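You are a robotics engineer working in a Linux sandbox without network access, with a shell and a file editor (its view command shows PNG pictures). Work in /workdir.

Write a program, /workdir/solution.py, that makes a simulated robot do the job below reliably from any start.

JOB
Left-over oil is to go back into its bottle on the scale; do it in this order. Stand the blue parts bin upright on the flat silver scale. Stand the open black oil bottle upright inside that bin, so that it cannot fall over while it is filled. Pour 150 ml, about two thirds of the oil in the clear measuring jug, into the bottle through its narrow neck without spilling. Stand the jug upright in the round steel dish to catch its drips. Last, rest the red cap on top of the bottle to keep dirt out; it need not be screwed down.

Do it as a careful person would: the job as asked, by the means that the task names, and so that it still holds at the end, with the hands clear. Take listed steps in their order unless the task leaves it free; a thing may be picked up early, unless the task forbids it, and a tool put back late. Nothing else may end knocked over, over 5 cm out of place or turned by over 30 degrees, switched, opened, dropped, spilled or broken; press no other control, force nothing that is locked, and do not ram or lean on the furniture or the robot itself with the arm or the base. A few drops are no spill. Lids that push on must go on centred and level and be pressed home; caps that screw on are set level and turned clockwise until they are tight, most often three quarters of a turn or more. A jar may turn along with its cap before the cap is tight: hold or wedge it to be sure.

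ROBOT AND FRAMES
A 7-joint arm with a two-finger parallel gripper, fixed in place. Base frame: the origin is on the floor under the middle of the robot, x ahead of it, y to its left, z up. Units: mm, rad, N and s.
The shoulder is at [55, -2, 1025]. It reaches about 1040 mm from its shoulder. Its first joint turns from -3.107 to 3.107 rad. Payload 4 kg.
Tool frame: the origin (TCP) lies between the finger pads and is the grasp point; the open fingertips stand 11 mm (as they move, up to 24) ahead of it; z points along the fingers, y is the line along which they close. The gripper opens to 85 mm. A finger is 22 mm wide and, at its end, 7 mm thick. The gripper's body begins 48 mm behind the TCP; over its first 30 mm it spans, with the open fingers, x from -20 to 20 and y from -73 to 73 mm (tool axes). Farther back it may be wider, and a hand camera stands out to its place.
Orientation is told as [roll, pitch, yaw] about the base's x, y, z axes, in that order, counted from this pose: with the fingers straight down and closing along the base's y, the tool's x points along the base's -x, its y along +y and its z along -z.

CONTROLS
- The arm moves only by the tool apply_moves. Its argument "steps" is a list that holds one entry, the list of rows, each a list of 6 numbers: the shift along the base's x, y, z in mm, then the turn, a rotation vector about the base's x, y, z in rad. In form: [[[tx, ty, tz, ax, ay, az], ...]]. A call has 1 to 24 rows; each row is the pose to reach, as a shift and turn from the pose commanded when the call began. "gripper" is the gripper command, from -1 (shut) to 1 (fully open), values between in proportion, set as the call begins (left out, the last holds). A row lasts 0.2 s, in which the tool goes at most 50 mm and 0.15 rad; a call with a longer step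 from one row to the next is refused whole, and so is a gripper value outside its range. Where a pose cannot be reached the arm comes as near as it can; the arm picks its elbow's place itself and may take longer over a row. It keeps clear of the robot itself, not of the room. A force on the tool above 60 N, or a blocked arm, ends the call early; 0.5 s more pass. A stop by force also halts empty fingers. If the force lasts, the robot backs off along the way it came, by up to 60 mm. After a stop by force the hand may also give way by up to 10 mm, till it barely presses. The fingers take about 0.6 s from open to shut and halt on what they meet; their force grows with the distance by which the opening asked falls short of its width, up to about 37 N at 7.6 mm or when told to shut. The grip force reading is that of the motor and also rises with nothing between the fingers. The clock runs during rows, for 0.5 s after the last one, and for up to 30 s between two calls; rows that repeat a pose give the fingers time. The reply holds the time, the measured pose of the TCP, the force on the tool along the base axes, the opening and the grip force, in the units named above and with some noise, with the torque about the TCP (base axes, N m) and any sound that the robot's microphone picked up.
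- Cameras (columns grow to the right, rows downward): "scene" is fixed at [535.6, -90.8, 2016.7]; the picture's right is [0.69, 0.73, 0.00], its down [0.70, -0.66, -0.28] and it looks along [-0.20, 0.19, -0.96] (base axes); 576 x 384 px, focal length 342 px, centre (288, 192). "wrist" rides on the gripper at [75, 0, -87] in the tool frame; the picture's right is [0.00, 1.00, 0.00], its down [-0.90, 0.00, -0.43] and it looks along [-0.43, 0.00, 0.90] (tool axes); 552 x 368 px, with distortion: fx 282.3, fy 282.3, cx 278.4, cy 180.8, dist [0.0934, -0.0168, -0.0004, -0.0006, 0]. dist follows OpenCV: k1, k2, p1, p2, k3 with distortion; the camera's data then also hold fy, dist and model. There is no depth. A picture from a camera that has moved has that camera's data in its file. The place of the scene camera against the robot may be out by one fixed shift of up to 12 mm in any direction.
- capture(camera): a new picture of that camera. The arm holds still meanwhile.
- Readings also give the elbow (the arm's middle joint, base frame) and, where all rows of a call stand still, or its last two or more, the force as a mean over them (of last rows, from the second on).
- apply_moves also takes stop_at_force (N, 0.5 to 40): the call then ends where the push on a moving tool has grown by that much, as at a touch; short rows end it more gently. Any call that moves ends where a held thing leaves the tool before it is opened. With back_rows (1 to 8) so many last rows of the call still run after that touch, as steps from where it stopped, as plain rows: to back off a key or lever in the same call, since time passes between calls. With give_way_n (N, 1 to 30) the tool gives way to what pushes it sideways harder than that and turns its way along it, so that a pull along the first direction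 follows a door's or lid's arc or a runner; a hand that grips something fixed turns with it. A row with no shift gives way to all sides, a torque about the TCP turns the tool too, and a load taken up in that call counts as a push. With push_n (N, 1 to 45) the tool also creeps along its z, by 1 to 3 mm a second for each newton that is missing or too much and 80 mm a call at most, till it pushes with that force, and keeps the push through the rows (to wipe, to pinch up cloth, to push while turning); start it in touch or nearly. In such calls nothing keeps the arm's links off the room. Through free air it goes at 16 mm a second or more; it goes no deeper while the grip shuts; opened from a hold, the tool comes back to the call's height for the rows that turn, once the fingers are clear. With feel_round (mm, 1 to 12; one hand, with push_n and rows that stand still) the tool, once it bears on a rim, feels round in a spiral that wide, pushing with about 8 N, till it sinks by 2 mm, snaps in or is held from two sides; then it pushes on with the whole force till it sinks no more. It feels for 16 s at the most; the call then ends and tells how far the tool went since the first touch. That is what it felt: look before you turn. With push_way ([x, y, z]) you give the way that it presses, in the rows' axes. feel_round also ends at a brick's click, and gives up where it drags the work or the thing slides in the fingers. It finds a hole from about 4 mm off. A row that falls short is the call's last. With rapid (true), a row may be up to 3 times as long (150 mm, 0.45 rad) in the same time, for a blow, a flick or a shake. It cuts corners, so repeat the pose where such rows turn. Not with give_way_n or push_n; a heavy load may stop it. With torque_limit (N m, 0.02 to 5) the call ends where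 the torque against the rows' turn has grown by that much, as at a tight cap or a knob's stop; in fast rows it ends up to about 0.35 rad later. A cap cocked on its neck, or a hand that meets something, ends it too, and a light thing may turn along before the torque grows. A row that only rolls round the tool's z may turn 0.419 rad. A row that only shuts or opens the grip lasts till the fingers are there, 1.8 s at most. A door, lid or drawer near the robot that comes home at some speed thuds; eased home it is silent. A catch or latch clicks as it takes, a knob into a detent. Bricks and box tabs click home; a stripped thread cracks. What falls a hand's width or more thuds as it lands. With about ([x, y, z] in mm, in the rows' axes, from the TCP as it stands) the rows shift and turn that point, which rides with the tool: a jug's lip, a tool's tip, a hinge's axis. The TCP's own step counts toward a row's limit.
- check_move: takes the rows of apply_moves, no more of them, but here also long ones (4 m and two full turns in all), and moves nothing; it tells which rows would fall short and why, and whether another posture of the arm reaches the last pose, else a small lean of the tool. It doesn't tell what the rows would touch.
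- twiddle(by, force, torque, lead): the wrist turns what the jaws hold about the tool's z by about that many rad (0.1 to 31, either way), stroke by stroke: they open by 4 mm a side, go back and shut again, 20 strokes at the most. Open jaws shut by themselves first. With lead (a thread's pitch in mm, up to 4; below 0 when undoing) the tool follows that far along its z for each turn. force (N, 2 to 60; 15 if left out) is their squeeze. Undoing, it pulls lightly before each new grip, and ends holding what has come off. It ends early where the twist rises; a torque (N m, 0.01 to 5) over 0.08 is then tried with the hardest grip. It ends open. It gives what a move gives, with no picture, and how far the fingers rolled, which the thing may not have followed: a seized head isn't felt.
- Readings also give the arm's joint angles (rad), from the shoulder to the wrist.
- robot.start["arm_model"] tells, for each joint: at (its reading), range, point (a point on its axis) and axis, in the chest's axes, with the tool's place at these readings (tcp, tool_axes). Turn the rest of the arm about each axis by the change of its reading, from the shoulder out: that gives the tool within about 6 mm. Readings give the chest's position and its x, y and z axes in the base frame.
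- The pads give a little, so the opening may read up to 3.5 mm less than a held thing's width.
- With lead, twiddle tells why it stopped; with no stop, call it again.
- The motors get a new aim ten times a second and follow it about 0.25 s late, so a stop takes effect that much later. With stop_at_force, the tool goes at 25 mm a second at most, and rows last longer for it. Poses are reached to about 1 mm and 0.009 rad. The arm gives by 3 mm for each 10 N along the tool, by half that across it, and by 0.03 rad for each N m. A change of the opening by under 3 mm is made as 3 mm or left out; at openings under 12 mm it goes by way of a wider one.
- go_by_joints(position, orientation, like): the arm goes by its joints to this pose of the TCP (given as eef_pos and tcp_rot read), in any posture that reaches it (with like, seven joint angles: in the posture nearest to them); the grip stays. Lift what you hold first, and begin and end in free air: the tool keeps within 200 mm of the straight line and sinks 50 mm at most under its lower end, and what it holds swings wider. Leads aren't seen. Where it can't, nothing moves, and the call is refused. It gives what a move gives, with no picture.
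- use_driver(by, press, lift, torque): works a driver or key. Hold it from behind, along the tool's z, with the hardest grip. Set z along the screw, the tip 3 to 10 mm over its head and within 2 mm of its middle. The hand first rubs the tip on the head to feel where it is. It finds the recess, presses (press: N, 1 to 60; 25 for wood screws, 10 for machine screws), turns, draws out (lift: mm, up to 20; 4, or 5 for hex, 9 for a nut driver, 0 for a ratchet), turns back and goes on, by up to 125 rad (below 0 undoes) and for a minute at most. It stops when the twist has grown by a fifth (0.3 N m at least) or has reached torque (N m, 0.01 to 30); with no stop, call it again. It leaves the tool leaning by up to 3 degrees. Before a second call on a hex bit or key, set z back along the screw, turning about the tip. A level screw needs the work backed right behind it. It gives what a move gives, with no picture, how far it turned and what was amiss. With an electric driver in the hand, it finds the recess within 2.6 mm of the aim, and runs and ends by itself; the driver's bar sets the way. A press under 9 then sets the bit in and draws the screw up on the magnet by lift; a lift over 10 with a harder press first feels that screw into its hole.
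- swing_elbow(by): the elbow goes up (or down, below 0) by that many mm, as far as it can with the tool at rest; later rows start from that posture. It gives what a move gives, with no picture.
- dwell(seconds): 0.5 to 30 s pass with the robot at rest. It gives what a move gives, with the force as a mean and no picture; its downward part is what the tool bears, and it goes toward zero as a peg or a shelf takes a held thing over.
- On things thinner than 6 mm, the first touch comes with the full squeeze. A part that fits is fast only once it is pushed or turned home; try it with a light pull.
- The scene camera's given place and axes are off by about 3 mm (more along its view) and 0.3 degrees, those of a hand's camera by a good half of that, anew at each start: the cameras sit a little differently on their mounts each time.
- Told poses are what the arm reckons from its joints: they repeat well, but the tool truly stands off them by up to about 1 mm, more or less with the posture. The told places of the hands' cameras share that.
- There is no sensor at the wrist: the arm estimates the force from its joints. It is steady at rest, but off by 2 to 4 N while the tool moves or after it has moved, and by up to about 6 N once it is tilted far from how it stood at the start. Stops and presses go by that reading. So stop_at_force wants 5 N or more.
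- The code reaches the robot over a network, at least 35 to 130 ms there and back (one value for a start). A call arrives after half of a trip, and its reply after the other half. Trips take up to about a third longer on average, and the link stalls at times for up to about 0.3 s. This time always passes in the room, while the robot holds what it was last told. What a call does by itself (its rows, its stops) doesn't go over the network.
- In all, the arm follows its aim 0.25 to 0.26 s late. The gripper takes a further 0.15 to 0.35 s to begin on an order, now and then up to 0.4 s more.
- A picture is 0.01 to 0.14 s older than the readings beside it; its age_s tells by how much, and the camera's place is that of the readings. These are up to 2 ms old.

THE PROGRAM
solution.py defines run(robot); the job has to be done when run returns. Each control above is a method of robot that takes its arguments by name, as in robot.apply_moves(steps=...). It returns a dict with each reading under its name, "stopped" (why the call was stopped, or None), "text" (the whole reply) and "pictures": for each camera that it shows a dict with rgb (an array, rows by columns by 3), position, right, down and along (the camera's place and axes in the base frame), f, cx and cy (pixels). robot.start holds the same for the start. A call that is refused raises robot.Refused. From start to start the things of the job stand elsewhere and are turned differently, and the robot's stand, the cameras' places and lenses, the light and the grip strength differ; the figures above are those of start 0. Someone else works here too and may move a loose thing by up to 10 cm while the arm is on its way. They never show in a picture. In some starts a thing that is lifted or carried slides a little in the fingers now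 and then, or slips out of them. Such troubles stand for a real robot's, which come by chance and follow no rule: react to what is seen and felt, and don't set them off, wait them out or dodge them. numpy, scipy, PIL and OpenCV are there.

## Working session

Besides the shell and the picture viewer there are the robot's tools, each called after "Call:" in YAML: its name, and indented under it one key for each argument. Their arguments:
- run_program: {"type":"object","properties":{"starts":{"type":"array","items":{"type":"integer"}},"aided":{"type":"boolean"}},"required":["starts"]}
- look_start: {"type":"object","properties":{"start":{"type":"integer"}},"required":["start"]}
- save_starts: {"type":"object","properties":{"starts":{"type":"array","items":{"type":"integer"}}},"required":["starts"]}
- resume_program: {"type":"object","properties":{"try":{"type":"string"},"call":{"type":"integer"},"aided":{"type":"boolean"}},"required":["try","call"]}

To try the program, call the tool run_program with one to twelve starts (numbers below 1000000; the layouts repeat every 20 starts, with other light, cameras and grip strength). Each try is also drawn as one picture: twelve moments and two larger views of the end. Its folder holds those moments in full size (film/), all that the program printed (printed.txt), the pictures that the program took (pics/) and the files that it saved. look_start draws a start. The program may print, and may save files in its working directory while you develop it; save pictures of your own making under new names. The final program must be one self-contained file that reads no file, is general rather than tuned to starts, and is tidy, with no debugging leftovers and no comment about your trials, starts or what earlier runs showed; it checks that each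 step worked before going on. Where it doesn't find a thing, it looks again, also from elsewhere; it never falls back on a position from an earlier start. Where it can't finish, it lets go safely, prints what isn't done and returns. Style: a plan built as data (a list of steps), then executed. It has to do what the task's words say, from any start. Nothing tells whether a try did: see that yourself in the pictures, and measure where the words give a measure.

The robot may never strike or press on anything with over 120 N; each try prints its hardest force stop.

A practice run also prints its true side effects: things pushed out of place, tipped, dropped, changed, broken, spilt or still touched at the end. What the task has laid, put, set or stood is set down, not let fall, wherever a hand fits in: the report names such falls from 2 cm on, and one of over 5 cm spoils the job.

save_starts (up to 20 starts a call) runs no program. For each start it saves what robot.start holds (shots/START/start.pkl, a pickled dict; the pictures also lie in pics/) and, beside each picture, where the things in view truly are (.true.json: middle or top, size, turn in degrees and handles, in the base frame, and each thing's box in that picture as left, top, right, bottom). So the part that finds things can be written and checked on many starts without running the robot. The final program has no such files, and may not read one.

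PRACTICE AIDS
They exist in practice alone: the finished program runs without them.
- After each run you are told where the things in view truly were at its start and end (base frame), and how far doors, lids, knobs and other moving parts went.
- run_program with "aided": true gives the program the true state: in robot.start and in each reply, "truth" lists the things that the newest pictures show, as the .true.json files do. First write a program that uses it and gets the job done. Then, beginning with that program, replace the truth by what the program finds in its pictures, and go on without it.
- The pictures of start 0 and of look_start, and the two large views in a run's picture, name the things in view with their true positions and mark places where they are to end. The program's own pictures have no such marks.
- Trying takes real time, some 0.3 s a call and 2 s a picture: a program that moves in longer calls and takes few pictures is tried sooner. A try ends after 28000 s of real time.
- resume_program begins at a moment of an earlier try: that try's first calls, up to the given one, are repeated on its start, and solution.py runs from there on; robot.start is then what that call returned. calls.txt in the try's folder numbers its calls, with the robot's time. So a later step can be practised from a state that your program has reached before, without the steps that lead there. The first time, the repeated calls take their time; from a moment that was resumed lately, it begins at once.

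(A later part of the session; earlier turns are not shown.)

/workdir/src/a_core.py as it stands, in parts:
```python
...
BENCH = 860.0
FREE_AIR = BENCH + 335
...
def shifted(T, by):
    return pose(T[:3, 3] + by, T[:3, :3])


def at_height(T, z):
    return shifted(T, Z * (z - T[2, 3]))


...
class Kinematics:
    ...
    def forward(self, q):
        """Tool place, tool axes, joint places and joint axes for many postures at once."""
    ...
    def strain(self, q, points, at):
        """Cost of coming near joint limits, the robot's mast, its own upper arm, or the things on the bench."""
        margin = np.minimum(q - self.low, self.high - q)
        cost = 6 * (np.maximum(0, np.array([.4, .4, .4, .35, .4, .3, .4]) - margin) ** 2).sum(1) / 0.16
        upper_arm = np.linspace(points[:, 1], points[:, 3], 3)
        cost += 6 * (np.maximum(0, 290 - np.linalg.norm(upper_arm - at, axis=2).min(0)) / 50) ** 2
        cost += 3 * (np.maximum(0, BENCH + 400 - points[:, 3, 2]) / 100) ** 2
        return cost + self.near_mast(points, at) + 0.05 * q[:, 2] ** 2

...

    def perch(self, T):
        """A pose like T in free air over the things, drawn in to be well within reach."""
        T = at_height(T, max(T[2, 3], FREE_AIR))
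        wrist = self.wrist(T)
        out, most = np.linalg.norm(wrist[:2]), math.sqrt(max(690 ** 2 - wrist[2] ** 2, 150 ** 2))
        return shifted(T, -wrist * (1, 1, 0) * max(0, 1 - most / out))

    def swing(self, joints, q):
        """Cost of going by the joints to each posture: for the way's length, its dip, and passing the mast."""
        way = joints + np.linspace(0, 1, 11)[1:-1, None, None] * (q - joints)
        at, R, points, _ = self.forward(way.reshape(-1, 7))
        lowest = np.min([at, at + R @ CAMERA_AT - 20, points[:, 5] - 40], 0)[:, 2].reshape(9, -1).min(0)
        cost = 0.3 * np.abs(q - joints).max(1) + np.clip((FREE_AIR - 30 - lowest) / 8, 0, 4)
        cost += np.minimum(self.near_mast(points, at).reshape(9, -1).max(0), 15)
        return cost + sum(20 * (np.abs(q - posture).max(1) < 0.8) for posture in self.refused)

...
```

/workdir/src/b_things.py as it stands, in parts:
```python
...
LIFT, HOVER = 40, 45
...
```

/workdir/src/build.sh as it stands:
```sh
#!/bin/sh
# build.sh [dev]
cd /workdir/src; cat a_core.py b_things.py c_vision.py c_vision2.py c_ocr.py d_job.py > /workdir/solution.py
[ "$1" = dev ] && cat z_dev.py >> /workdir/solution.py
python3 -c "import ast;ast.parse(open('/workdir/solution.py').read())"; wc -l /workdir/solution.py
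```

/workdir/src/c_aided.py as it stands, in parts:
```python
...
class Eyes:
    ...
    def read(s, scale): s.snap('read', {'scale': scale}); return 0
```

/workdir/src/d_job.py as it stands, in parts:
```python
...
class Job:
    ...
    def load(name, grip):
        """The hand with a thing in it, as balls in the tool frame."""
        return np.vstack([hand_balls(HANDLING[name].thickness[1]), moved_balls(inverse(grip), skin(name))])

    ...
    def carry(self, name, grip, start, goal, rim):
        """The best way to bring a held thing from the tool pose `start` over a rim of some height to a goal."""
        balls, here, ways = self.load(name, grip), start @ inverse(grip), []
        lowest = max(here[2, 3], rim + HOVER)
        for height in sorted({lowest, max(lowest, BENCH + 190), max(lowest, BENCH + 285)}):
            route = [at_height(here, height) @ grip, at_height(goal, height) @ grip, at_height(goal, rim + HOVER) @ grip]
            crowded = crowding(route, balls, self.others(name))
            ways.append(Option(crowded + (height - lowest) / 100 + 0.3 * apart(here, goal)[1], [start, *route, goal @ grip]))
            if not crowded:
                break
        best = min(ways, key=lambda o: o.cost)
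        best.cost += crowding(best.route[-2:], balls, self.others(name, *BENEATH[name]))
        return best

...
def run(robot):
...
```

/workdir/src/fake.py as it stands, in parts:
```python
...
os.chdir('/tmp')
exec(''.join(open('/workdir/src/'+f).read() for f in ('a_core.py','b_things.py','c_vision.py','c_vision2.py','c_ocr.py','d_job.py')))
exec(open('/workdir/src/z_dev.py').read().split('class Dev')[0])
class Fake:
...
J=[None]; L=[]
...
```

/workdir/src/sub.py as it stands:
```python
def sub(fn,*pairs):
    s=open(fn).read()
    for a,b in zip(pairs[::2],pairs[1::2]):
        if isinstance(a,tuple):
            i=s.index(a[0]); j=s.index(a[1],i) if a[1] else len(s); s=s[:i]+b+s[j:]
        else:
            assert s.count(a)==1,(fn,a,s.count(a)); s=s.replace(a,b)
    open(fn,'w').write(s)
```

```bash
cd /workdir/src; export OMP_NUM_THREADS=1; cat > x13.py <<'E'
import sys
exec(open('/workdir/src/fake.py').read().split("if __name__")[0])
np.set_printoptions(suppress=True,linewidth=200)
_am=Fake.apply_moves
def am(s,*a,**k):
    w=s.worst; s.worst=0; r=_am(s,*a,**k)
    if J[0] and J[0].held==sys.argv[2]: at,R,p,_=s.K.forward(s.q); print(L[-1],round(s.worst,1),'tcp',at[0].round(),'z',R[0,:,2].round(2),'q',s.q[0].round(2))
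    s.worst=max(w,s.worst); return r
Fake.apply_moves=am
f=Fake(int(sys.argv[1])); run(f)
E
python3 x13.py 13 jug | sed 's/np.float64//g; s/  */ /g'; python3 - <<'E'
import pickle,glob,numpy as np
np.set_printoptions(suppress=True,linewidth=200)
for f in sorted(glob.glob('/workdir/runs/023_start113/p[23]*.pkl')):
    d=pickle.load(open(f,'rb')); print(f[-22:],d['pose'][:3,3].round(),d['pose'][:3,2].round(2),d['joints'].round(2))
E
```

```text
('take the jug', (1.3), (0.6)) 0.0 tcp [613. 55. 970.] z [ 0.61 0.61 -0.5 ] q [-0.93 0.71 -0.84 2.01 -1.38 0.42 2.4 ]
('pour', (0.5), (0.3)) 0.0 tcp [ 613. 55. 1215.] z [ 0.61 0.61 -0.5 ] q [-0.89 0.25 -0.68 1.58 -0.91 0.95 1.45]
('pour', (0.5), (0.3)) 0.0 tcp [ 513. 348. 1215.] z [ 0.21 0.84 -0.5 ] q [-0.41 0.33 -0.86 1.54 -0.79 0.87 1.31]
('pour', (0.5), (0.3)) 0.0 tcp [ 375. 385. 1220.] z [ 0.21 0.84 -0.5 ] q [-0.58 -0.07 -0.95 1.84 -1.15 0.95 1.43]
('pour', (0.5), (0.3)) 0.0 tcp [ 375. 385. 1175.] z [ 0.21 0.84 -0.5 ] q [-0.55 -0.01 -0.98 1.95 -1.21 0.82 1.58]
('pour', (0.5), (0.3)) 0.0 tcp [ 375. 385. 1220.] z [ 0.21 0.84 -0.5 ] q [-0.58 -0.07 -0.95 1.84 -1.15 0.95 1.43]
('pour', (0.5), (0.3)) 0.0 tcp [ 513. 348. 1215.] z [ 0.21 0.84 -0.5 ] q [-0.43 0.34 -0.89 1.54 -0.77 0.86 1.3 ]
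('pour', (0.5), (0.3)) 2.7 tcp [ 466. 361. 1212.] z [ 0.61 0.74 -0.3 ] q [-0.81 0.52 -1.86 2.07 -1.13 -0.36 2.53]
('pour', (0.5), (0.3)) 0.2 tcp [ 458. 363. 1224.] z [ 0.63 0.73 -0.27] q [-0.82 0.51 -1.91 2.09 -1.07 -0.42 2.52]
('pour', (0.5), (0.3)) 0.2 tcp [ 449. 365. 1236.] z [ 0.65 0.72 -0.23] q [-0.83 0.49 -1.96 2.11 -1.02 -0.48 2.51]
('pour', (0.5), (0.3)) 0.2 tcp [ 440. 368. 1247.] z [ 0.67 0.72 -0.2 ] q [-0.83 0.48 -2. 2.13 -0.97 -0.53 2.51]
('pour', (0.5), (0.3)) 69.0 tcp [ 513. 348. 1215.] z [ 0.21 0.84 -0.5 ] q [-0.42 1.16 -2.18 1.54 -1.99 -1.08 3.04]
('pour', (0.5), (0.3)) 6.1 tcp [ 375. 385. 1220.] z [ 0.21 0.84 -0.5 ] q [-0.46 0.97 -2.21 1.84 -1.95 -0.93 2.63]
('pour', (0.5), (0.3)) 0.2 tcp [ 375. 385. 1175.] z [ 0.21 0.84 -0.5 ] q [-0.48 1.01 -2.14 1.96 -1.85 -0.84 2.56]
('pour', (0.5), (0.3)) 0.2 tcp [ 375. 385. 1220.] z [ 0.21 0.84 -0.5 ] q [-0.47 0.97 -2.21 1.84 -1.95 -0.93 2.63]
('pour', (0.5), (0.3)) 7.2 tcp [ 513. 348. 1215.] z [ 0.21 0.84 -0.5 ] q [-0.42 1.16 -2.17 1.54 -1.99 -1.08 3.04]
('look at the display', (2.3), (7.6)) 5.6 tcp [ 173. 273. 1215.] z [-0.06 0.91 -0.4 ] q [-0.87 1.06 -2.65 2.21 -2.4 -0.78 2.13]
('look at the display', (2.3), (7.6)) 4.7 tcp [ 173. 273. 1113.] z [-0.06 0.91 -0.4 ] q [-0.93 1.12 -2.44 2.49 -2.2 -0.51 2.08]
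('look at the display', (2.3), (7.6)) 3.8 tcp [ 173. 273. 1215.] z [-0.06 0.91 -0.4 ] q [-0.87 1.06 -2.65 2.21 -2.4 -0.78 2.13]
('look at the display', (2.3), (7.6)) 7.1 tcp [ 513. 348. 1215.] z [ 0.21 0.84 -0.5 ] q [-0.42 1.17 -2.18 1.54 -1.98 -1.09 3.04]
('pour', (0.3), (7.2)) 4.7 tcp [ 490. 298. 1215.] z [ 0.42 0.76 -0.5 ] q [-0.64 1.03 -2.19 1.79 -1.87 -0.98 2.64]
('pour', (0.3), (7.2)) 0.3 tcp [ 367. 369. 1220.] z [ 0.42 0.76 -0.5 ] q [-0.6 0.76 -2.23 1.96 -1.83 -0.88 2.22]
('pour', (0.3), (7.2)) 0.2 tcp [ 367. 369. 1174.] z [ 0.42 0.76 -0.5 ] q [-0.61 0.76 -2.15 2.08 -1.7 -0.78 2.09]
('pour', (0.3), (7.2)) 0.2 tcp [ 367. 369. 1219.] z [ 0.42 0.76 -0.5 ] q [-0.61 0.75 -2.23 1.96 -1.83 -0.88 2.22]
('pour', (0.3), (7.2)) 0.3 tcp [ 490. 298. 1214.] z [ 0.42 0.76 -0.5 ] q [-0.65 1.03 -2.19 1.79 -1.87 -0.98 2.64]
('pour', (0.3), (7.2)) 0.3 tcp [ 432. 332. 1238.] z [ 0.82 0.53 -0.22] q [-0.63 0.52 -2.1 2.17 -1.21 -1.06 2.52]
('pour', (0.3), (7.2)) 0.2 tcp [ 421. 338. 1251.] z [ 0.84 0.52 -0.18] q [-0.63 0.46 -2.11 2.17 -1.19 -1.08 2.54]
('pour', (0.3), (7.2)) 0.2 tcp [ 410. 344. 1262.] z [ 0.85 0.51 -0.14] q [-0.63 0.41 -2.12 2.18 -1.17 -1.11 2.56]
('pour', (0.3), (7.2)) 0.3 tcp [ 490. 298. 1214.] z [ 0.42 0.76 -0.5 ] q [-0.65 1.02 -2.18 1.79 -1.88 -0.96 2.65]
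('pour', (0.3), (7.2)) 0.2 tcp [ 367. 369. 1219.] z [ 0.42 0.76 -0.5 ] q [-0.62 0.75 -2.22 1.96 -1.84 -0.86 2.23]
('pour', (0.3), (7.2)) 0.2 tcp [ 367. 369. 1174.] z [ 0.42 0.76 -0.5 ] q [-0.63 0.75 -2.14 2.08 -1.71 -0.76 2.09]
('pour', (0.3), (7.2)) 0.2 tcp [ 367. 369. 1219.] z [ 0.42 0.76 -0.5 ] q [-0.62 0.74 -2.22 1.96 -1.84 -0.86 2.23]
('pour', (0.3), (7.2)) 0.3 tcp [ 490. 298. 1214.] z [ 0.42 0.76 -0.5 ] q [-0.65 1.02 -2.18 1.79 -1.89 -0.96 2.65]
('look at the display', (4.5), (1.9)) 1.3 tcp [ 170. 248. 1214.] z [-0.06 0.91 -0.4 ] q [-0.9 1.12 -2.72 2.21 -2.44 -0.85 2.15]
('look at the display', (4.5), (1.9)) 1.8 tcp [ 170. 248. 1193.] z [-0.06 0.91 -0.4 ] q [-0.91 1.14 -2.69 2.27 -2.42 -0.81 2.14]
('look at the display', (4.5), (1.9)) 1.5 tcp [ 170. 248. 1214.] z [-0.06 0.91 -0.4 ] q [-0.9 1.12 -2.72 2.21 -2.44 -0.85 2.15]
('look at the display', (4.5), (1.9)) 1.1 tcp [ 490. 298. 1214.] z [ 0.42 0.76 -0.5 ] q [-0.65 1.02 -2.18 1.79 -1.88 -0.96 2.65]
('look at the dish', (3.4), (0.3)) 0.3 tcp [ 604. 20. 1214.] z [ 0.87 0.17 -0.47] q [-1.18 0.83 -2.08 1.89 -1.59 -0.98 1.76]
('look at the dish', (3.4), (0.3)) 0.2 tcp [ 604. 20. 1148.] z [ 0.87 0.17 -0.47] q [-1.17 0.88 -1.97 2.05 -1.39 -0.91 1.57]
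('look at the dish', (3.4), (0.3)) 0.2 tcp [ 604. 20. 1214.] z [ 0.87 0.17 -0.47] q [-1.19 0.83 -2.08 1.89 -1.59 -0.96 1.76]
('look at the dish', (3.4), (0.3)) 0.2 tcp [ 490. 298. 1214.] z [ 0.42 0.76 -0.5 ] q [-0.66 1.01 -2.17 1.79 -1.9 -0.94 2.66]
('carry the jug', (0.5), (0.3)) 0.2 tcp [ 626. -107. 1214.] z [ 0.72 -0.48 -0.5 ] q [-0.93 0.49 -1.57 1.69 -1.59 -1.27 1.57]
('carry the jug', (0.5), (0.3)) 0.1 tcp [ 626. -107. 1016.] z [ 0.72 -0.48 -0.5 ] q [-0.7 0.74 -1.24 2.08 -1.16 -1.32 0.99]
('carry the jug', (0.5), (0.3)) 0.1 tcp [ 626. -107. 988.] z [ 0.72 -0.48 -0.5 ] q [-0.66 0.8 -1.19 2.12 -1.09 -1.36 0.92]
('carry the jug', (0.5), (0.3)) 0.1 tcp [ 626. -107. 942.] z [ 0.72 -0.48 -0.5 ] q [-0.6 0.9 -1.11 2.16 -0.99 -1.42 0.81]
('carry the jug', (0.5), (0.3)) 0.1 tcp [ 626. -107. 942.] z [ 0.72 -0.48 -0.5 ] q [-0.6 0.9 -1.11 2.16 -0.99 -1.42 0.81]
Poured 148 ml by the scale.
All steps are done.
rt113/p20_near_jug.pkl [566.  10. 982.] [ 0.62  0.61 -0.49] [ 1.76 -0.92  1.82  2.13 -0.39  0.2   1.59]
tart113/p21_inhand.pkl [ 509.  352. 1215.] [ 0.21  0.84 -0.5 ] [ 2.44 -0.43  1.84  1.61 -0.54  0.75  1.14]
tart113/p22_pour_s.pkl [ 423.  374. 1252.] [ 0.67  0.72 -0.19] [ 1.52 -0.23  0.6   2.17 -0.53 -0.27  1.83]
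tart113/p23_inhand.pkl [ 510.  352. 1215.] [ 0.21  0.85 -0.49] [ 2.45 -0.42  1.87  1.6  -0.56  0.76  1.17]
_start113/p24_read.pkl [200. 273. 993.] [-0.69  0.6  -0.4 ] [ 2.58 -0.87  1.99  2.13 -0.38  1.02  1.38]
tart113/p25_inhand.pkl [ 519.  406. 1215.] [-0.01  0.87 -0.5 ] [ 2.78 -0.61  2.01  1.31 -0.4   0.97  1.16]
tart113/p26_pour_s.pkl [ 414.  406. 1264.] [ 0.48  0.87 -0.15] [ 2.13 -0.44  1.13  2.12 -0.2  -0.21  1.89]
tart113/p27_inhand.pkl [ 519.  407. 1214.] [-0.02  0.87 -0.5 ] [ 2.79 -0.61  2.02  1.3  -0.41  0.98  1.17]
_start113/p28_read.pkl [200. 272. 993.] [-0.69  0.6  -0.4 ] [ 2.61 -0.82  2.05  2.13 -0.43  1.05  1.46]
tart113/p29_inhand.pkl [ 519.  407. 1214.] [-0.02  0.87 -0.49] [ 2.79 -0.61  2.02  1.31 -0.41  0.98  1.17]
tart113/p30_pour_s.pkl [ 412.  406. 1266.] [ 0.48  0.86 -0.14] [ 2.14 -0.44  1.12  2.13 -0.23 -0.24  1.94]
tart113/p31_inhand.pkl [ 520.  406. 1214.] [-0.02  0.87 -0.49] [ 2.8  -0.6   2.06  1.3  -0.44  0.99  1.2 ]
_start113/p32_read.pkl [200. 272. 993.] [-0.69  0.6  -0.4 ] [ 2.61 -0.82  2.06  2.13 -0.44  1.06  1.47]
t113/p33_hover_jug.pkl [ 754. -102. 1031.] [ 0.54  0.68 -0.5 ] [ 2.21 -1.    2.26  1.11 -0.37  0.99  1.48]
13/p34_hover_jug_s.pkl [ 754. -102. 1031.] [ 0.54  0.68 -0.5 ] [ 2.21 -1.    2.26  1.11 -0.37  0.99  1.48]
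rt113/p35_find_jug.pkl [ 665.  -72. 1142.] [ 0.17  0.3  -0.94] [ 2.59 -0.78  2.31  0.59  0.25  1.75  1.07]
13/p36_find_bottle.pkl [ 327.  379. 1143.] [-0.17  0.3  -0.94] [ 0.34  0.33 -0.58  1.26 -0.15  1.47  1.22]
13/p37_find_bottle.pkl [ 271.  435. 1142.] [ 0.3  -0.17 -0.94] [ 1.16  0.49 -0.34  0.99  0.49  1.81 -1.91]
rt113/p38_find_cap.pkl [ 480.  332. 1143.] [ 0.3  -0.17 -0.94] [ 0.9   0.48  0.06  0.98  0.31  1.61 -1.34]
rt113/p39_find_cap.pkl [ 537.  267. 1142.] [-0.17  0.29 -0.94] [ 0.11  0.7  -0.63  0.68  0.04  1.83  1.5 ]
```

```bash
cd /workdir/src; export OMP_NUM_THREADS=1; python3 x13.py 17 cap | sed 's/np.float64//g; s/  */ /g'
```

```text
('take the cap', (1.2), (7.0)) 0.0 tcp [ 680. -250. 926.] z [ 0.3 -0. -0.96] q [-0.36 0.76 0.17 1.17 -0.31 0.97 0.61]
('carry the cap', (0.0), (6.2)) 32.2 tcp [ 677. -250. 1169.] z [ 0.28 0.01 -0.96] q [-0.44 0.91 0.19 0.03 -0.33 1.94 0.38]
('carry the cap', (0.0), (6.2)) 0.3 tcp [ 610. -30. 1176.] z [ 0.3 -0. -0.96] q [ 0.06 0.36 0.22 1.04 -0.12 1.45 0.13]
('carry the cap', (0.0), (6.2)) 0.0 tcp [ 610. -30. 1161.] z [ 0.3 -0. -0.96] q [ 0.06 0.36 0.22 1.1 -0.11 1.4 0.13]
('carry the cap', (0.0), (6.2)) 0.0 tcp [ 610. -30. 1115.] z [ 0.3 -0. -0.96] q [ 0.07 0.35 0.21 1.25 -0.11 1.25 0.14]
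('carry the cap', (0.0), (6.2)) 0.0 tcp [ 610. -30. 1115.] z [ 0.3 -0. -0.96] q [ 0.07 0.35 0.21 1.25 -0.11 1.25 0.14]
Poured 148 ml by the scale.
All steps are done.
```

```bash
cd /workdir/src; export OMP_NUM_THREADS=1; python3 - <<'E'
from sub import sub
sub('a_core.py',
('    def perch(self','    def swing(self'),'''    def drawn_in(self, T, reach):
        """Pose T, shifted on its level towards the robot till the wrist is within `reach` of the shoulder."""
        wrist = self.wrist(T)
        out, most = np.linalg.norm(wrist[:2]), math.sqrt(max(reach ** 2 - wrist[2] ** 2, 150 ** 2))
        return shifted(T, -wrist * (1, 1, 0) * max(0, 1 - most / out))

    def perch(self, T):
        """A pose like T in free air over the things, well within reach."""
        return self.drawn_in(at_height(T, max(T[2, 3], FREE_AIR)), 690)

''',
"""        cost += 3 * (np.maximum(0, BENCH + 400""","""        cost += 6 * (np.maximum(0, np.linalg.norm(points[:, 5] - points[:, 1], axis=1) - 720) / 12) ** 2
        cost += 3 * (np.maximum(0, BENCH + 400""",
"Cost of coming near joint limits, the robot's mast, its own upper arm, or the things on the bench.","Cost of coming near joint limits, the upper arm, full stretch, the things on the bench, or the mast.")
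sub('d_job.py',
"""            route = [at_height(here, height) @ grip, at_height(goal, height) @ grip, at_height(goal, rim + HOVER) @ grip]
""","""            route = [self.arm.model.drawn_in(at_height(here, height) @ grip, 718), at_height(goal, height) @ grip,
                     at_height(goal, rim + HOVER) @ grip]
""")
E
(python3 fake.py 0 1 2 3 5 6 9 > /tmp/f1 2>&1 &  python3 fake.py 11 12 13 14 15 17 19 > /tmp/f2 2>&1; wait); cat /tmp/f1 /tmp/f2; ./build.sh dev
```

```text
0 sim 504 cpu 22 worst 1.7 room 51 swing 33 L.bin:2.6+2.7 take bin:4.1+0.5 carry bin:4.1+0.0 L.dish:4.7+0.5
1 sim 507 cpu 22 worst 0.8 room 54 swing 30 take bin:4.8+0.3 carry bin:4.1+0.0 L.bin:7.2+0.3 L.bottle:4.6+0.3 L.dish:5.5+0.6 L.cap:5.2+0.5
2 sim 504 cpu 25 worst 1.0 room 55 swing 34 L.scale:1.2+4.0 L.bin:2.6+2.6 take bin:4.1+0.8 carry bin:4.1+0.0 L.dish:9.7+0.4
3 sim 500 cpu 25 worst 7.2 room 51 swing 35 raise hand:1.0+8.2 L.bin:7.6+2.1 take bin:4.1+0.2 carry bin:4.1+0.0 L.dish:5.5+0.8 L.display:4.4+2.5 L.display:4.4+2.8
5 sim 506 cpu 26 worst 1.3 room 53 swing 34 take bin:4.8+0.3 carry bin:4.1+0.0 L.bin:2.2+2.0 L.dish:5.5+0.6
6 sim 501 cpu 25 worst 5.4 room 59 swing 33 raise hand:0.0+6.2 take bin:4.1+0.9 carry bin:4.1+0.0 L.dish:10.5+0.4
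9 sim 500 cpu 31 worst 6.0 room 51 swing 36 raise hand:0.6+6.9 L.bin:7.6+2.1 take bin:4.1+0.2 carry bin:4.1+0.0 L.dish:4.7+1.5 L.display:4.4+2.5 L.display:4.4+2.8
11 sim 505 cpu 21 worst 2.1 room 43 swing 32 L.scale:2.0+2.6 L.scale:1.2+4.6 JUMP dip59 off63 dq2.4:5+0 take bin:4.8+0.4 carry bin:4.1+0.0 L.dish:10.5+0.4
12 sim 506 cpu 21 worst 2.0 room 55 swing 36 L.bin:2.6+2.5 take bin:4.4+0.7 carry bin:4.4+0.0
13 sim 502 cpu 26 worst 69.0 room 65 swing 34 take bin:4.8+0.2 carry bin:4.1+0.0 L.display:2.3+7.6 pour:0.3+7.2 L.display:4.5+1.9
14 sim 507 cpu 24 worst 1.4 room 61 swing 35 take bin:4.6+0.3 L.dish:5.5+1.1
15 sim 503 cpu 25 worst 2.5 room 50 swing 33 take bin:4.1+0.8 carry bin:4.1+0.0 L.dish:5.5+2.0
17 sim 506 cpu 28 worst 1.2 room 51 swing 33 take bin:4.9+0.4 carry bin:4.2+0.0 L.dish:10.5+0.4 L.cap:2.0+2.5
19 sim 505 cpu 28 worst 2.8 room 51 swing 33 take bin:5.1+0.2 carry bin:4.4+0.0 L.dish:10.5+0.4
1492 /workdir/solution.py
```

Call:
run_program:
  starts: [109,112,114,117,133,126,143,151]
  aided: true

```text
start 109: the program ran to its end; ended at 610 s after 265 calls; force stops 0; side effects: none; picture: runs/025_start109/film.png
truly, at the start (base frame, mm): parts bin middle [106.0, 417.0, 922.0], turned -45.0 degrees; kitchen scale pan top [274.0, 288.0, 878.0], turned -45.0 degrees; motor oil bottle middle [361.0, 106.0, 971.0], turned -45.0 degrees; tub top [106.0, 417.0, 864.0], turned -45.0 degrees; measuring jug middle [527.0, 11.0, 932.0], turned -45.0 degrees; dish top [651.0, -141.0, 874.0], turned -45.0 degrees; lid middle [481.0, 198.0, 871.0], turned -45.0 degrees; kitchen scale tare button middle [240.0, 176.0, 879.0], slid to -0.0 (shut 0.0, open 2.0); steel parts dish middle [651.0, -141.0, 881.0], turned -45.0 degrees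; kitchen scale middle [262.0, 276.0, 869.0], turned -45.0 degrees
truly, at the end (base frame, mm): parts bin middle [267.0, 315.0, 940.0], turned -139.0 degrees; motor oil bottle middle [266.0, 315.0, 993.0], turned -48.0 degrees; measuring jug middle [656.0, -150.0, 946.0], turned -59.0 degrees; lid middle [266.0, 315.0, 1100.0], turned -45.0 degrees; kitchen scale middle [262.0, 276.0, 869.0], turned -45.0 degrees; kitchen scale tare button middle [240.0, 176.0, 879.0], slid to -0.0 (shut 0.0, open 2.0); worn shaft seal middle [481.0, 529.0, 912.0], turned -45.0 degrees
truly, parts that move: kitchen scale tare button slides from 0 (shut) to 2 (open) mm: -0 at the start, -0 to -0 on the way, -0 at the end; shaft seal box lid turns from 0 (shut) to 150 (open) degrees: -0 at the start, -0 to -0 on the way, -0 at the end; bearing box lid turns from 0 (shut) to 150 (open) degrees: -0 at the start, -0 to -0 on the way, -0 at the end; repair kit box lid turns from 0 (shut) to 150 (open) degrees: -0 at the start, -0 to -0 on the way, -0 at the end; upper puller jaw turns from -6 (shut) to 28 (open) degrees: 21 at the start, 21 to 21 on the way, 21 at the end; front puller jaw turns from -6 (shut) to 28 (open) degrees: -0.3 at the start, -0.3 to -0.3 on the way, -0.3 at the end; puller screw turns from -14400 (shut) to 480 (open) degrees: -0 at the start, -0 to -0 on the way, -0 at the end; puller spindle slides from -60 (shut) to 2 (open) mm: 0 at the start, 0 to 0 on the way, 0 at the end
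Could not yet stand the bottle in the bin: the arm stopped: stopped in row 5: the held thing left the tool; the commanded pose is now the measured one.
Poured 145 ml by the scale.
All steps are done.

start 112: the program ran to its end; ended at 541 s after 229 calls; force stops 0; side effects: none; picture: runs/025_start112/film.png
truly, at the start (base frame, mm): parts bin middle [106.0, 488.0, 922.0], turned -45.0 degrees; kitchen scale pan top [274.0, 359.0, 878.0], turned -45.0 degrees; motor oil bottle middle [361.0, 177.0, 971.0], turned -45.0 degrees; tub top [106.0, 488.0, 864.0], turned -45.0 degrees; measuring jug middle [527.0, 82.0, 932.0], turned -45.0 degrees; dish top [651.0, -71.0, 874.0], turned -45.0 degrees; lid middle [481.0, 269.0, 871.0], turned -45.0 degrees; steel parts dish middle [651.0, -71.0, 881.0], turned -45.0 degrees; kitchen scale middle [262.0, 346.0, 869.0], turned -45.0 degrees
truly, at the end (base frame, mm): parts bin middle [276.0, 376.0, 940.0], turned -135.0 degrees; motor oil bottle middle [275.0, 377.0, 993.0], turned -46.0 degrees; measuring jug middle [653.0, -78.0, 946.0], turned -60.0 degrees; dish top [651.0, -71.0, 874.0], turned -45.0 degrees; lid middle [275.0, 378.0, 1100.0], turned -46.0 degrees; kitchen scale middle [262.0, 346.0, 869.0], turned -45.0 degrees; kitchen scale tare button middle [240.0, 247.0, 879.0], slid to -0.0 (shut 0.0, open 2.0); worn shaft seal middle [481.0, 599.0, 912.0], turned -45.0 degrees
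truly, parts that move: shaft seal box lid turns from 0 (shut) to 150 (open) degrees: -0 at the start, -0 to -0 on the way, -0 at the end; kitchen scale tare button slides from 0 (shut) to 2 (open) mm: -0 at the start, -0 to -0 on the way, -0 at the end; bearing box lid turns from 0 (shut) to 150 (open) degrees: -0 at the start, -0 to -0 on the way, -0 at the end; repair kit box lid turns from 0 (shut) to 150 (open) degrees: -0 at the start, -0 to -0 on the way, -0 at the end; upper puller jaw turns from -6 (shut) to 28 (open) degrees: 21 at the start, 21 to 21 on the way, 21 at the end; front puller jaw turns from -6 (shut) to 28 (open) degrees: -0.3 at the start, -0.3 to -0.3 on the way, -0.3 at the end; puller screw turns from -14400 (shut) to 480 (open) degrees: -0 at the start, -0 to -0 on the way, -0 at the end; puller spindle slides from -60 (shut) to 2 (open) mm: 0 at the start, 0 to 0 on the way, 0 at the end
Poured 145 ml by the scale.
All steps are done.

start 114: the program ran to its end; ended at 666 s after 262 calls; force stops 0; side effects: none; picture: runs/025_start114/film.png
truly, at the start (base frame, mm): parts bin middle [212.0, 523.0, 922.0], turned -45.0 degrees; kitchen scale pan top [380.0, 395.0, 878.0], turned -45.0 degrees; motor oil bottle middle [467.0, 212.0, 971.0], turned -45.0 degrees; tub top [212.0, 523.0, 864.0], turned -45.0 degrees; measuring jug middle [633.0, 117.0, 932.0], turned -45.0 degrees; dish top [757.0, -35.0, 874.0], turned -45.0 degrees; lid middle [587.0, 304.0, 871.0], turned -45.0 degrees; kitchen scale tare button middle [346.0, 282.0, 879.0], slid to -0.0 (shut 0.0, open 2.0)
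truly, at the end (base frame, mm): parts bin middle [383.0, 411.0, 940.0], turned -135.0 degrees; motor oil bottle middle [382.0, 412.0, 993.0], turned -46.0 degrees; measuring jug middle [758.0, -45.0, 946.0], turned -58.0 degrees; dish top [757.0, -35.0, 874.0], turned -45.0 degrees; lid middle [382.0, 412.0, 1100.0], turned -58.0 degrees; kitchen scale middle [368.0, 382.0, 869.0], turned -45.0 degrees; kitchen scale tare button middle [346.0, 282.0, 879.0], slid to -0.0 (shut 0.0, open 2.0); worn shaft seal middle [587.0, 635.0, 912.0], turned -45.0 degrees
truly, parts that move: kitchen scale tare button slides from 0 (shut) to 2 (open) mm: -0 at the start, -0 to -0 on the way, -0 at the end; shaft seal box lid turns from 0 (shut) to 150 (open) degrees: -0 at the start, -0 to -0 on the way, -0 at the end; repair kit box lid turns from 0 (shut) to 150 (open) degrees: -0 at the start, -0 to -0 on the way, -0 at the end; bearing box lid turns from 0 (shut) to 150 (open) degrees: -0 at the start, -0 to -0 on the way, -0 at the end; upper puller jaw turns from -6 (shut) to 28 (open) degrees: 21 at the start, 21 to 21 on the way, 21 at the end; front puller jaw turns from -6 (shut) to 28 (open) degrees: -0.3 at the start, -0.3 to -0.3 on the way, -0.3 at the end; puller spindle slides from -60 (shut) to 2 (open) mm: 0 at the start, 0 to 0 on the way, 0 at the end; puller screw turns from -14400 (shut) to 480 (open) degrees: -0 at the start, -0 to -0 on the way, -0 at the end
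Poured 155 ml by the scale.
All steps are done.

start 117: the program ran to its end; ended at 717 s after 296 calls; force stops 0; side effects: none; picture: runs/025_start117/film.png
truly, at the start (base frame, mm): parts bin middle [570.0, 170.0, 922.0], turned -90.0 degrees; kitchen scale pan top [598.0, -40.0, 878.0], turned -90.0 degrees; motor oil bottle middle [530.0, -230.0, 971.0], turned -90.0 degrees; tub top [570.0, 170.0, 864.0], turned -90.0 degrees; measuring jug middle [580.0, -415.0, 932.0], turned -90.0 degrees; dish top [560.0, -610.0, 874.0], turned -90.0 degrees; lid middle [680.0, -250.0, 871.0], turned -90.0 degrees; kitchen scale middle [580.0, -40.0, 869.0], turned -90.0 degrees; kitchen scale tare button middle [494.0, -95.0, 879.0], slid to -0.0 (shut 0.0, open 2.0); long nut driver middle [675.0, 326.0, 871.0], turned -90.0 degrees
truly, at the end (base frame, mm): parts bin middle [610.0, -30.0, 940.0], turned 180.0 degrees; motor oil bottle middle [613.0, -30.0, 993.0], turned -91.0 degrees; measuring jug middle [553.0, -608.0, 946.0], turned -141.0 degrees; dish top [560.0, -610.0, 874.0], turned -90.0 degrees; lid middle [613.0, -30.0, 1100.0], turned -102.0 degrees; kitchen scale middle [580.0, -40.0, 869.0], turned -90.0 degrees; kitchen scale tare button middle [494.0, -95.0, 879.0], slid to -0.0 (shut 0.0, open 2.0)
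truly, parts that move: kitchen scale tare button slides from 0 (shut) to 2 (open) mm: -0 at the start, -0 to -0 on the way, -0 at the end; repair kit box lid turns from 0 (shut) to 150 (open) degrees: -0 at the start, -0 to -0 on the way, -0 at the end; bearing box lid turns from 0 (shut) to 150 (open) degrees: -0 at the start, -0 to -0 on the way, -0 at the end; upper puller jaw turns from -6 (shut) to 28 (open) degrees: 21 at the start, 21 to 21 on the way, 21 at the end; front puller jaw turns from -6 (shut) to 28 (open) degrees: -0.3 at the start, -0.3 to -0.3 on the way, -0.3 at the end; puller spindle slides from -60 (shut) to 2 (open) mm: 0 at the start, 0 to 0 on the way, 0 at the end; puller screw turns from -14400 (shut) to 480 (open) degrees: -0 at the start, -0 to -0 on the way, -0 at the end; shaft seal box lid turns from 0 (shut) to 150 (open) degrees: -0 at the start, -0 to -0 on the way, -0 at the end
Could not yet rest the cap on the bottle: the arm stopped: stopped in row 6: the held thing left the tool; the commanded pose is now the measured one.
Poured 158 ml by the scale.
All steps are done.

start 133: the program ran to its end; ended at 559 s after 233 calls; force stops 0; side effects: none; picture: runs/025_start133/film.png
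truly, at the start (base frame, mm): parts bin middle [141.0, 523.0, 922.0], turned -45.0 degrees; kitchen scale pan top [310.0, 395.0, 878.0], turned -45.0 degrees; motor oil bottle middle [396.0, 212.0, 971.0], turned -45.0 degrees; tub top [141.0, 523.0, 864.0], turned -45.0 degrees; measuring jug middle [562.0, 117.0, 932.0], turned -45.0 degrees; dish top [686.0, -35.0, 874.0], turned -45.0 degrees; lid middle [516.0, 304.0, 871.0], turned -45.0 degrees; kitchen scale tare button middle [275.0, 282.0, 879.0], slid to -0.0 (shut 0.0, open 2.0); steel parts dish middle [686.0, -35.0, 881.0], turned -45.0 degrees; kitchen scale middle [297.0, 382.0, 869.0], turned -45.0 degrees
truly, at the end (base frame, mm): parts bin middle [310.0, 410.0, 940.0], turned -135.0 degrees; motor oil bottle middle [307.0, 411.0, 993.0], turned -46.0 degrees; measuring jug middle [687.0, -45.0, 946.0], turned -61.0 degrees; dish top [686.0, -35.0, 874.0], turned -45.0 degrees; lid middle [307.0, 411.0, 1100.0], turned -46.0 degrees; kitchen scale middle [297.0, 382.0, 869.0], turned -45.0 degrees; kitchen scale tare button middle [275.0, 282.0, 879.0], slid to -0.0 (shut 0.0, open 2.0); worn shaft seal middle [517.0, 635.0, 912.0], turned -45.0 degrees
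truly, parts that move: kitchen scale tare button slides from 0 (shut) to 2 (open) mm: -0 at the start, -0 to -0 on the way, -0 at the end; repair kit box lid turns from 0 (shut) to 150 (open) degrees: -0 at the start, -0 to -0 on the way, -0 at the end; front puller jaw turns from -6 (shut) to 28 (open) degrees: -0.3 at the start, -0.3 to -0.3 on the way, -0.3 at the end; puller spindle slides from -60 (shut) to 2 (open) mm: 0 at the start, 0 to 0 on the way, 0 at the end; rear puller jaw turns from -6 (shut) to 28 (open) degrees: -0 at the start, -0 to -0 on the way, -0 at the end; shaft seal box lid turns from 0 (shut) to 150 (open) degrees: -0 at the start, -0 to -0 on the way, -0 at the end; bearing box lid turns from 0 (shut) to 150 (open) degrees: -0 at the start, -0 to -0 on the way, -0 at the end; puller screw turns from -14400 (shut) to 480 (open) degrees: -0 at the start, -0 to -0 on the way, -0 at the end
Poured 147 ml by the scale.
All steps are done.

start 126: the program ran to its end; ended at 560 s after 237 calls; force stops 0; side effects: none; picture: runs/025_start126/film.png
truly, at the start (base frame, mm): parts bin middle [212.0, 453.0, 922.0], turned -45.0 degrees; kitchen scale pan top [380.0, 324.0, 878.0], turned -45.0 degrees; motor oil bottle middle [467.0, 141.0, 971.0], turned -45.0 degrees; tub top [212.0, 453.0, 864.0], turned -45.0 degrees; measuring jug middle [633.0, 46.0, 932.0], turned -45.0 degrees; dish top [757.0, -106.0, 874.0], turned -45.0 degrees; lid middle [587.0, 233.0, 871.0], turned -45.0 degrees; kitchen scale tare button middle [346.0, 211.0, 879.0], slid to -0.0 (shut 0.0, open 2.0); kitchen scale middle [368.0, 311.0, 869.0], turned -45.0 degrees
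truly, at the end (base frame, mm): parts bin middle [382.0, 340.0, 940.0], turned -135.0 degrees; motor oil bottle middle [380.0, 341.0, 993.0], turned -45.0 degrees; measuring jug middle [764.0, -118.0, 946.0], turned -59.0 degrees; dish top [757.0, -106.0, 874.0], turned -45.0 degrees; lid middle [380.0, 341.0, 1100.0], turned -45.0 degrees; kitchen scale middle [368.0, 311.0, 869.0], turned -45.0 degrees; kitchen scale tare button middle [346.0, 211.0, 879.0], slid to -0.0 (shut 0.0, open 2.0); worn shaft seal middle [587.0, 564.0, 912.0], turned -45.0 degrees
truly, parts that move: kitchen scale tare button slides from 0 (shut) to 2 (open) mm: -0 at the start, -0 to -0 on the way, -0 at the end; shaft seal box lid turns from 0 (shut) to 150 (open) degrees: -0 at the start, -0 to -0 on the way, -0 at the end; repair kit box lid turns from 0 (shut) to 150 (open) degrees: -0 at the start, -0 to -0 on the way, -0 at the end; bearing box lid turns from 0 (shut) to 150 (open) degrees: -0 at the start, -0 to -0 on the way, -0 at the end; front puller jaw turns from -6 (shut) to 28 (open) degrees: -0.3 at the start, -0.3 to -0.3 on the way, -0.3 at the end; puller spindle slides from -60 (shut) to 2 (open) mm: 0 at the start, 0 to 0 on the way, 0 at the end; puller screw turns from -14400 (shut) to 480 (open) degrees: -0 at the start, -0 to -0 on the way, -0 at the end; upper puller jaw turns from -6 (shut) to 28 (open) degrees: 21 at the start, 21 to 21 on the way, 21 at the end
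Poured 155 ml by the scale.
All steps are done.

start 143: the program ran to its end; ended at 564 s after 231 calls; force stops 0; side effects: none; picture: runs/025_start143/film.png
truly, at the start (base frame, mm): parts bin middle [106.0, 417.0, 922.0], turned -45.0 degrees; kitchen scale pan top [274.0, 288.0, 878.0], turned -45.0 degrees; motor oil bottle middle [361.0, 106.0, 971.0], turned -45.0 degrees; measuring jug middle [527.0, 11.0, 932.0], turned -45.0 degrees; dish top [651.0, -141.0, 874.0], turned -45.0 degrees; lid middle [481.0, 198.0, 871.0], turned -45.0 degrees; steel parts dish middle [651.0, -141.0, 881.0], turned -45.0 degrees; kitchen scale middle [262.0, 276.0, 869.0], turned -45.0 degrees
truly, at the end (base frame, mm): parts bin middle [276.0, 303.0, 940.0], turned -135.0 degrees; motor oil bottle middle [275.0, 305.0, 993.0], turned -45.0 degrees; measuring jug middle [655.0, -151.0, 946.0], turned -59.0 degrees; dish top [651.0, -141.0, 874.0], turned -45.0 degrees; lid middle [275.0, 305.0, 1100.0], turned -45.0 degrees; kitchen scale middle [262.0, 276.0, 869.0], turned -45.0 degrees; kitchen scale tare button middle [240.0, 176.0, 879.0], slid to -0.0 (shut 0.0, open 2.0); worn shaft seal middle [481.0, 529.0, 912.0], turned -45.0 degrees
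truly, parts that move: shaft seal box lid turns from 0 (shut) to 150 (open) degrees: -0 at the start, -0 to -0 on the way, -0 at the end; kitchen scale tare button slides from 0 (shut) to 2 (open) mm: -0 at the start, -0 to -0 on the way, -0 at the end; bearing box lid turns from 0 (shut) to 150 (open) degrees: -0 at the start, -0 to -0 on the way, -0 at the end; repair kit box lid turns from 0 (shut) to 150 (open) degrees: -0 at the start, -0 to -0 on the way, -0 at the end; upper puller jaw turns from -6 (shut) to 28 (open) degrees: 21 at the start, 21 to 21 on the way, 21 at the end; front puller jaw turns from -6 (shut) to 28 (open) degrees: -0.3 at the start, -0.3 to -0.3 on the way, -0.3 at the end; puller spindle slides from -60 (shut) to 2 (open) mm: 0 at the start, 0 to 0 on the way, 0 at the end; rear puller jaw turns from -6 (shut) to 28 (open) degrees: -0 at the start, -0 to -0 on the way, -0 at the end
Poured 144 ml by the scale.
All steps are done.

start 151: the program ran to its end; ended at 716 s after 292 calls; force stops 0; side effects: none; picture: runs/025_start151/film.png
truly, at the start (base frame, mm): parts bin middle [283.0, 453.0, 922.0], turned -45.0 degrees; kitchen scale pan top [451.0, 324.0, 878.0], turned -45.0 degrees; motor oil bottle middle [537.0, 141.0, 971.0], turned -45.0 degrees; tub top [283.0, 453.0, 864.0], turned -45.0 degrees; measuring jug middle [703.0, 46.0, 932.0], turned -45.0 degrees; dish top [827.0, -106.0, 874.0], turned -45.0 degrees; lid middle [658.0, 233.0, 871.0], turned -45.0 degrees; kitchen scale tare button middle [416.0, 211.0, 879.0], slid to -0.0 (shut 0.0, open 2.0); kitchen scale middle [438.0, 311.0, 869.0], turned -45.0 degrees
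truly, at the end (base frame, mm): parts bin middle [454.0, 339.0, 940.0], turned 45.0 degrees; motor oil bottle middle [453.0, 339.0, 993.0], turned -46.0 degrees; measuring jug middle [830.0, -118.0, 946.0], turned -78.0 degrees; dish top [827.0, -106.0, 874.0], turned -45.0 degrees; lid middle [453.0, 339.0, 1100.0], turned -46.0 degrees; kitchen scale middle [438.0, 311.0, 869.0], turned -45.0 degrees; kitchen scale tare button middle [416.0, 211.0, 879.0], slid to -0.0 (shut 0.0, open 2.0); worn shaft seal middle [658.0, 564.0, 912.0], turned -45.0 degrees
truly, parts that move: kitchen scale tare button slides from 0 (shut) to 2 (open) mm: -0 at the start, -0 to -0 on the way, -0 at the end; shaft seal box lid turns from 0 (shut) to 150 (open) degrees: -0 at the start, -0 to -0 on the way, -0 at the end; repair kit box lid turns from 0 (shut) to 150 (open) degrees: -0 at the start, -0 to -0 on the way, -0 at the end; bearing box lid turns from 0 (shut) to 150 (open) degrees: -0 at the start, -0 to -0 on the way, -0 at the end; front puller jaw turns from -6 (shut) to 28 (open) degrees: -0.3 at the start, -0.3 to -0.3 on the way, -0.3 at the end; upper puller jaw turns from -6 (shut) to 28 (open) degrees: 21 at the start, 21 to 21 on the way, 21 at the end; puller spindle slides from -60 (shut) to 2 (open) mm: 0 at the start, 0 to 0 on the way, 0 at the end; puller screw turns from -14400 (shut) to 480 (open) degrees: -0 at the start, -0 to -0 on the way, -0 at the end
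Poured 162 ml by the scale.
All steps are done.
```

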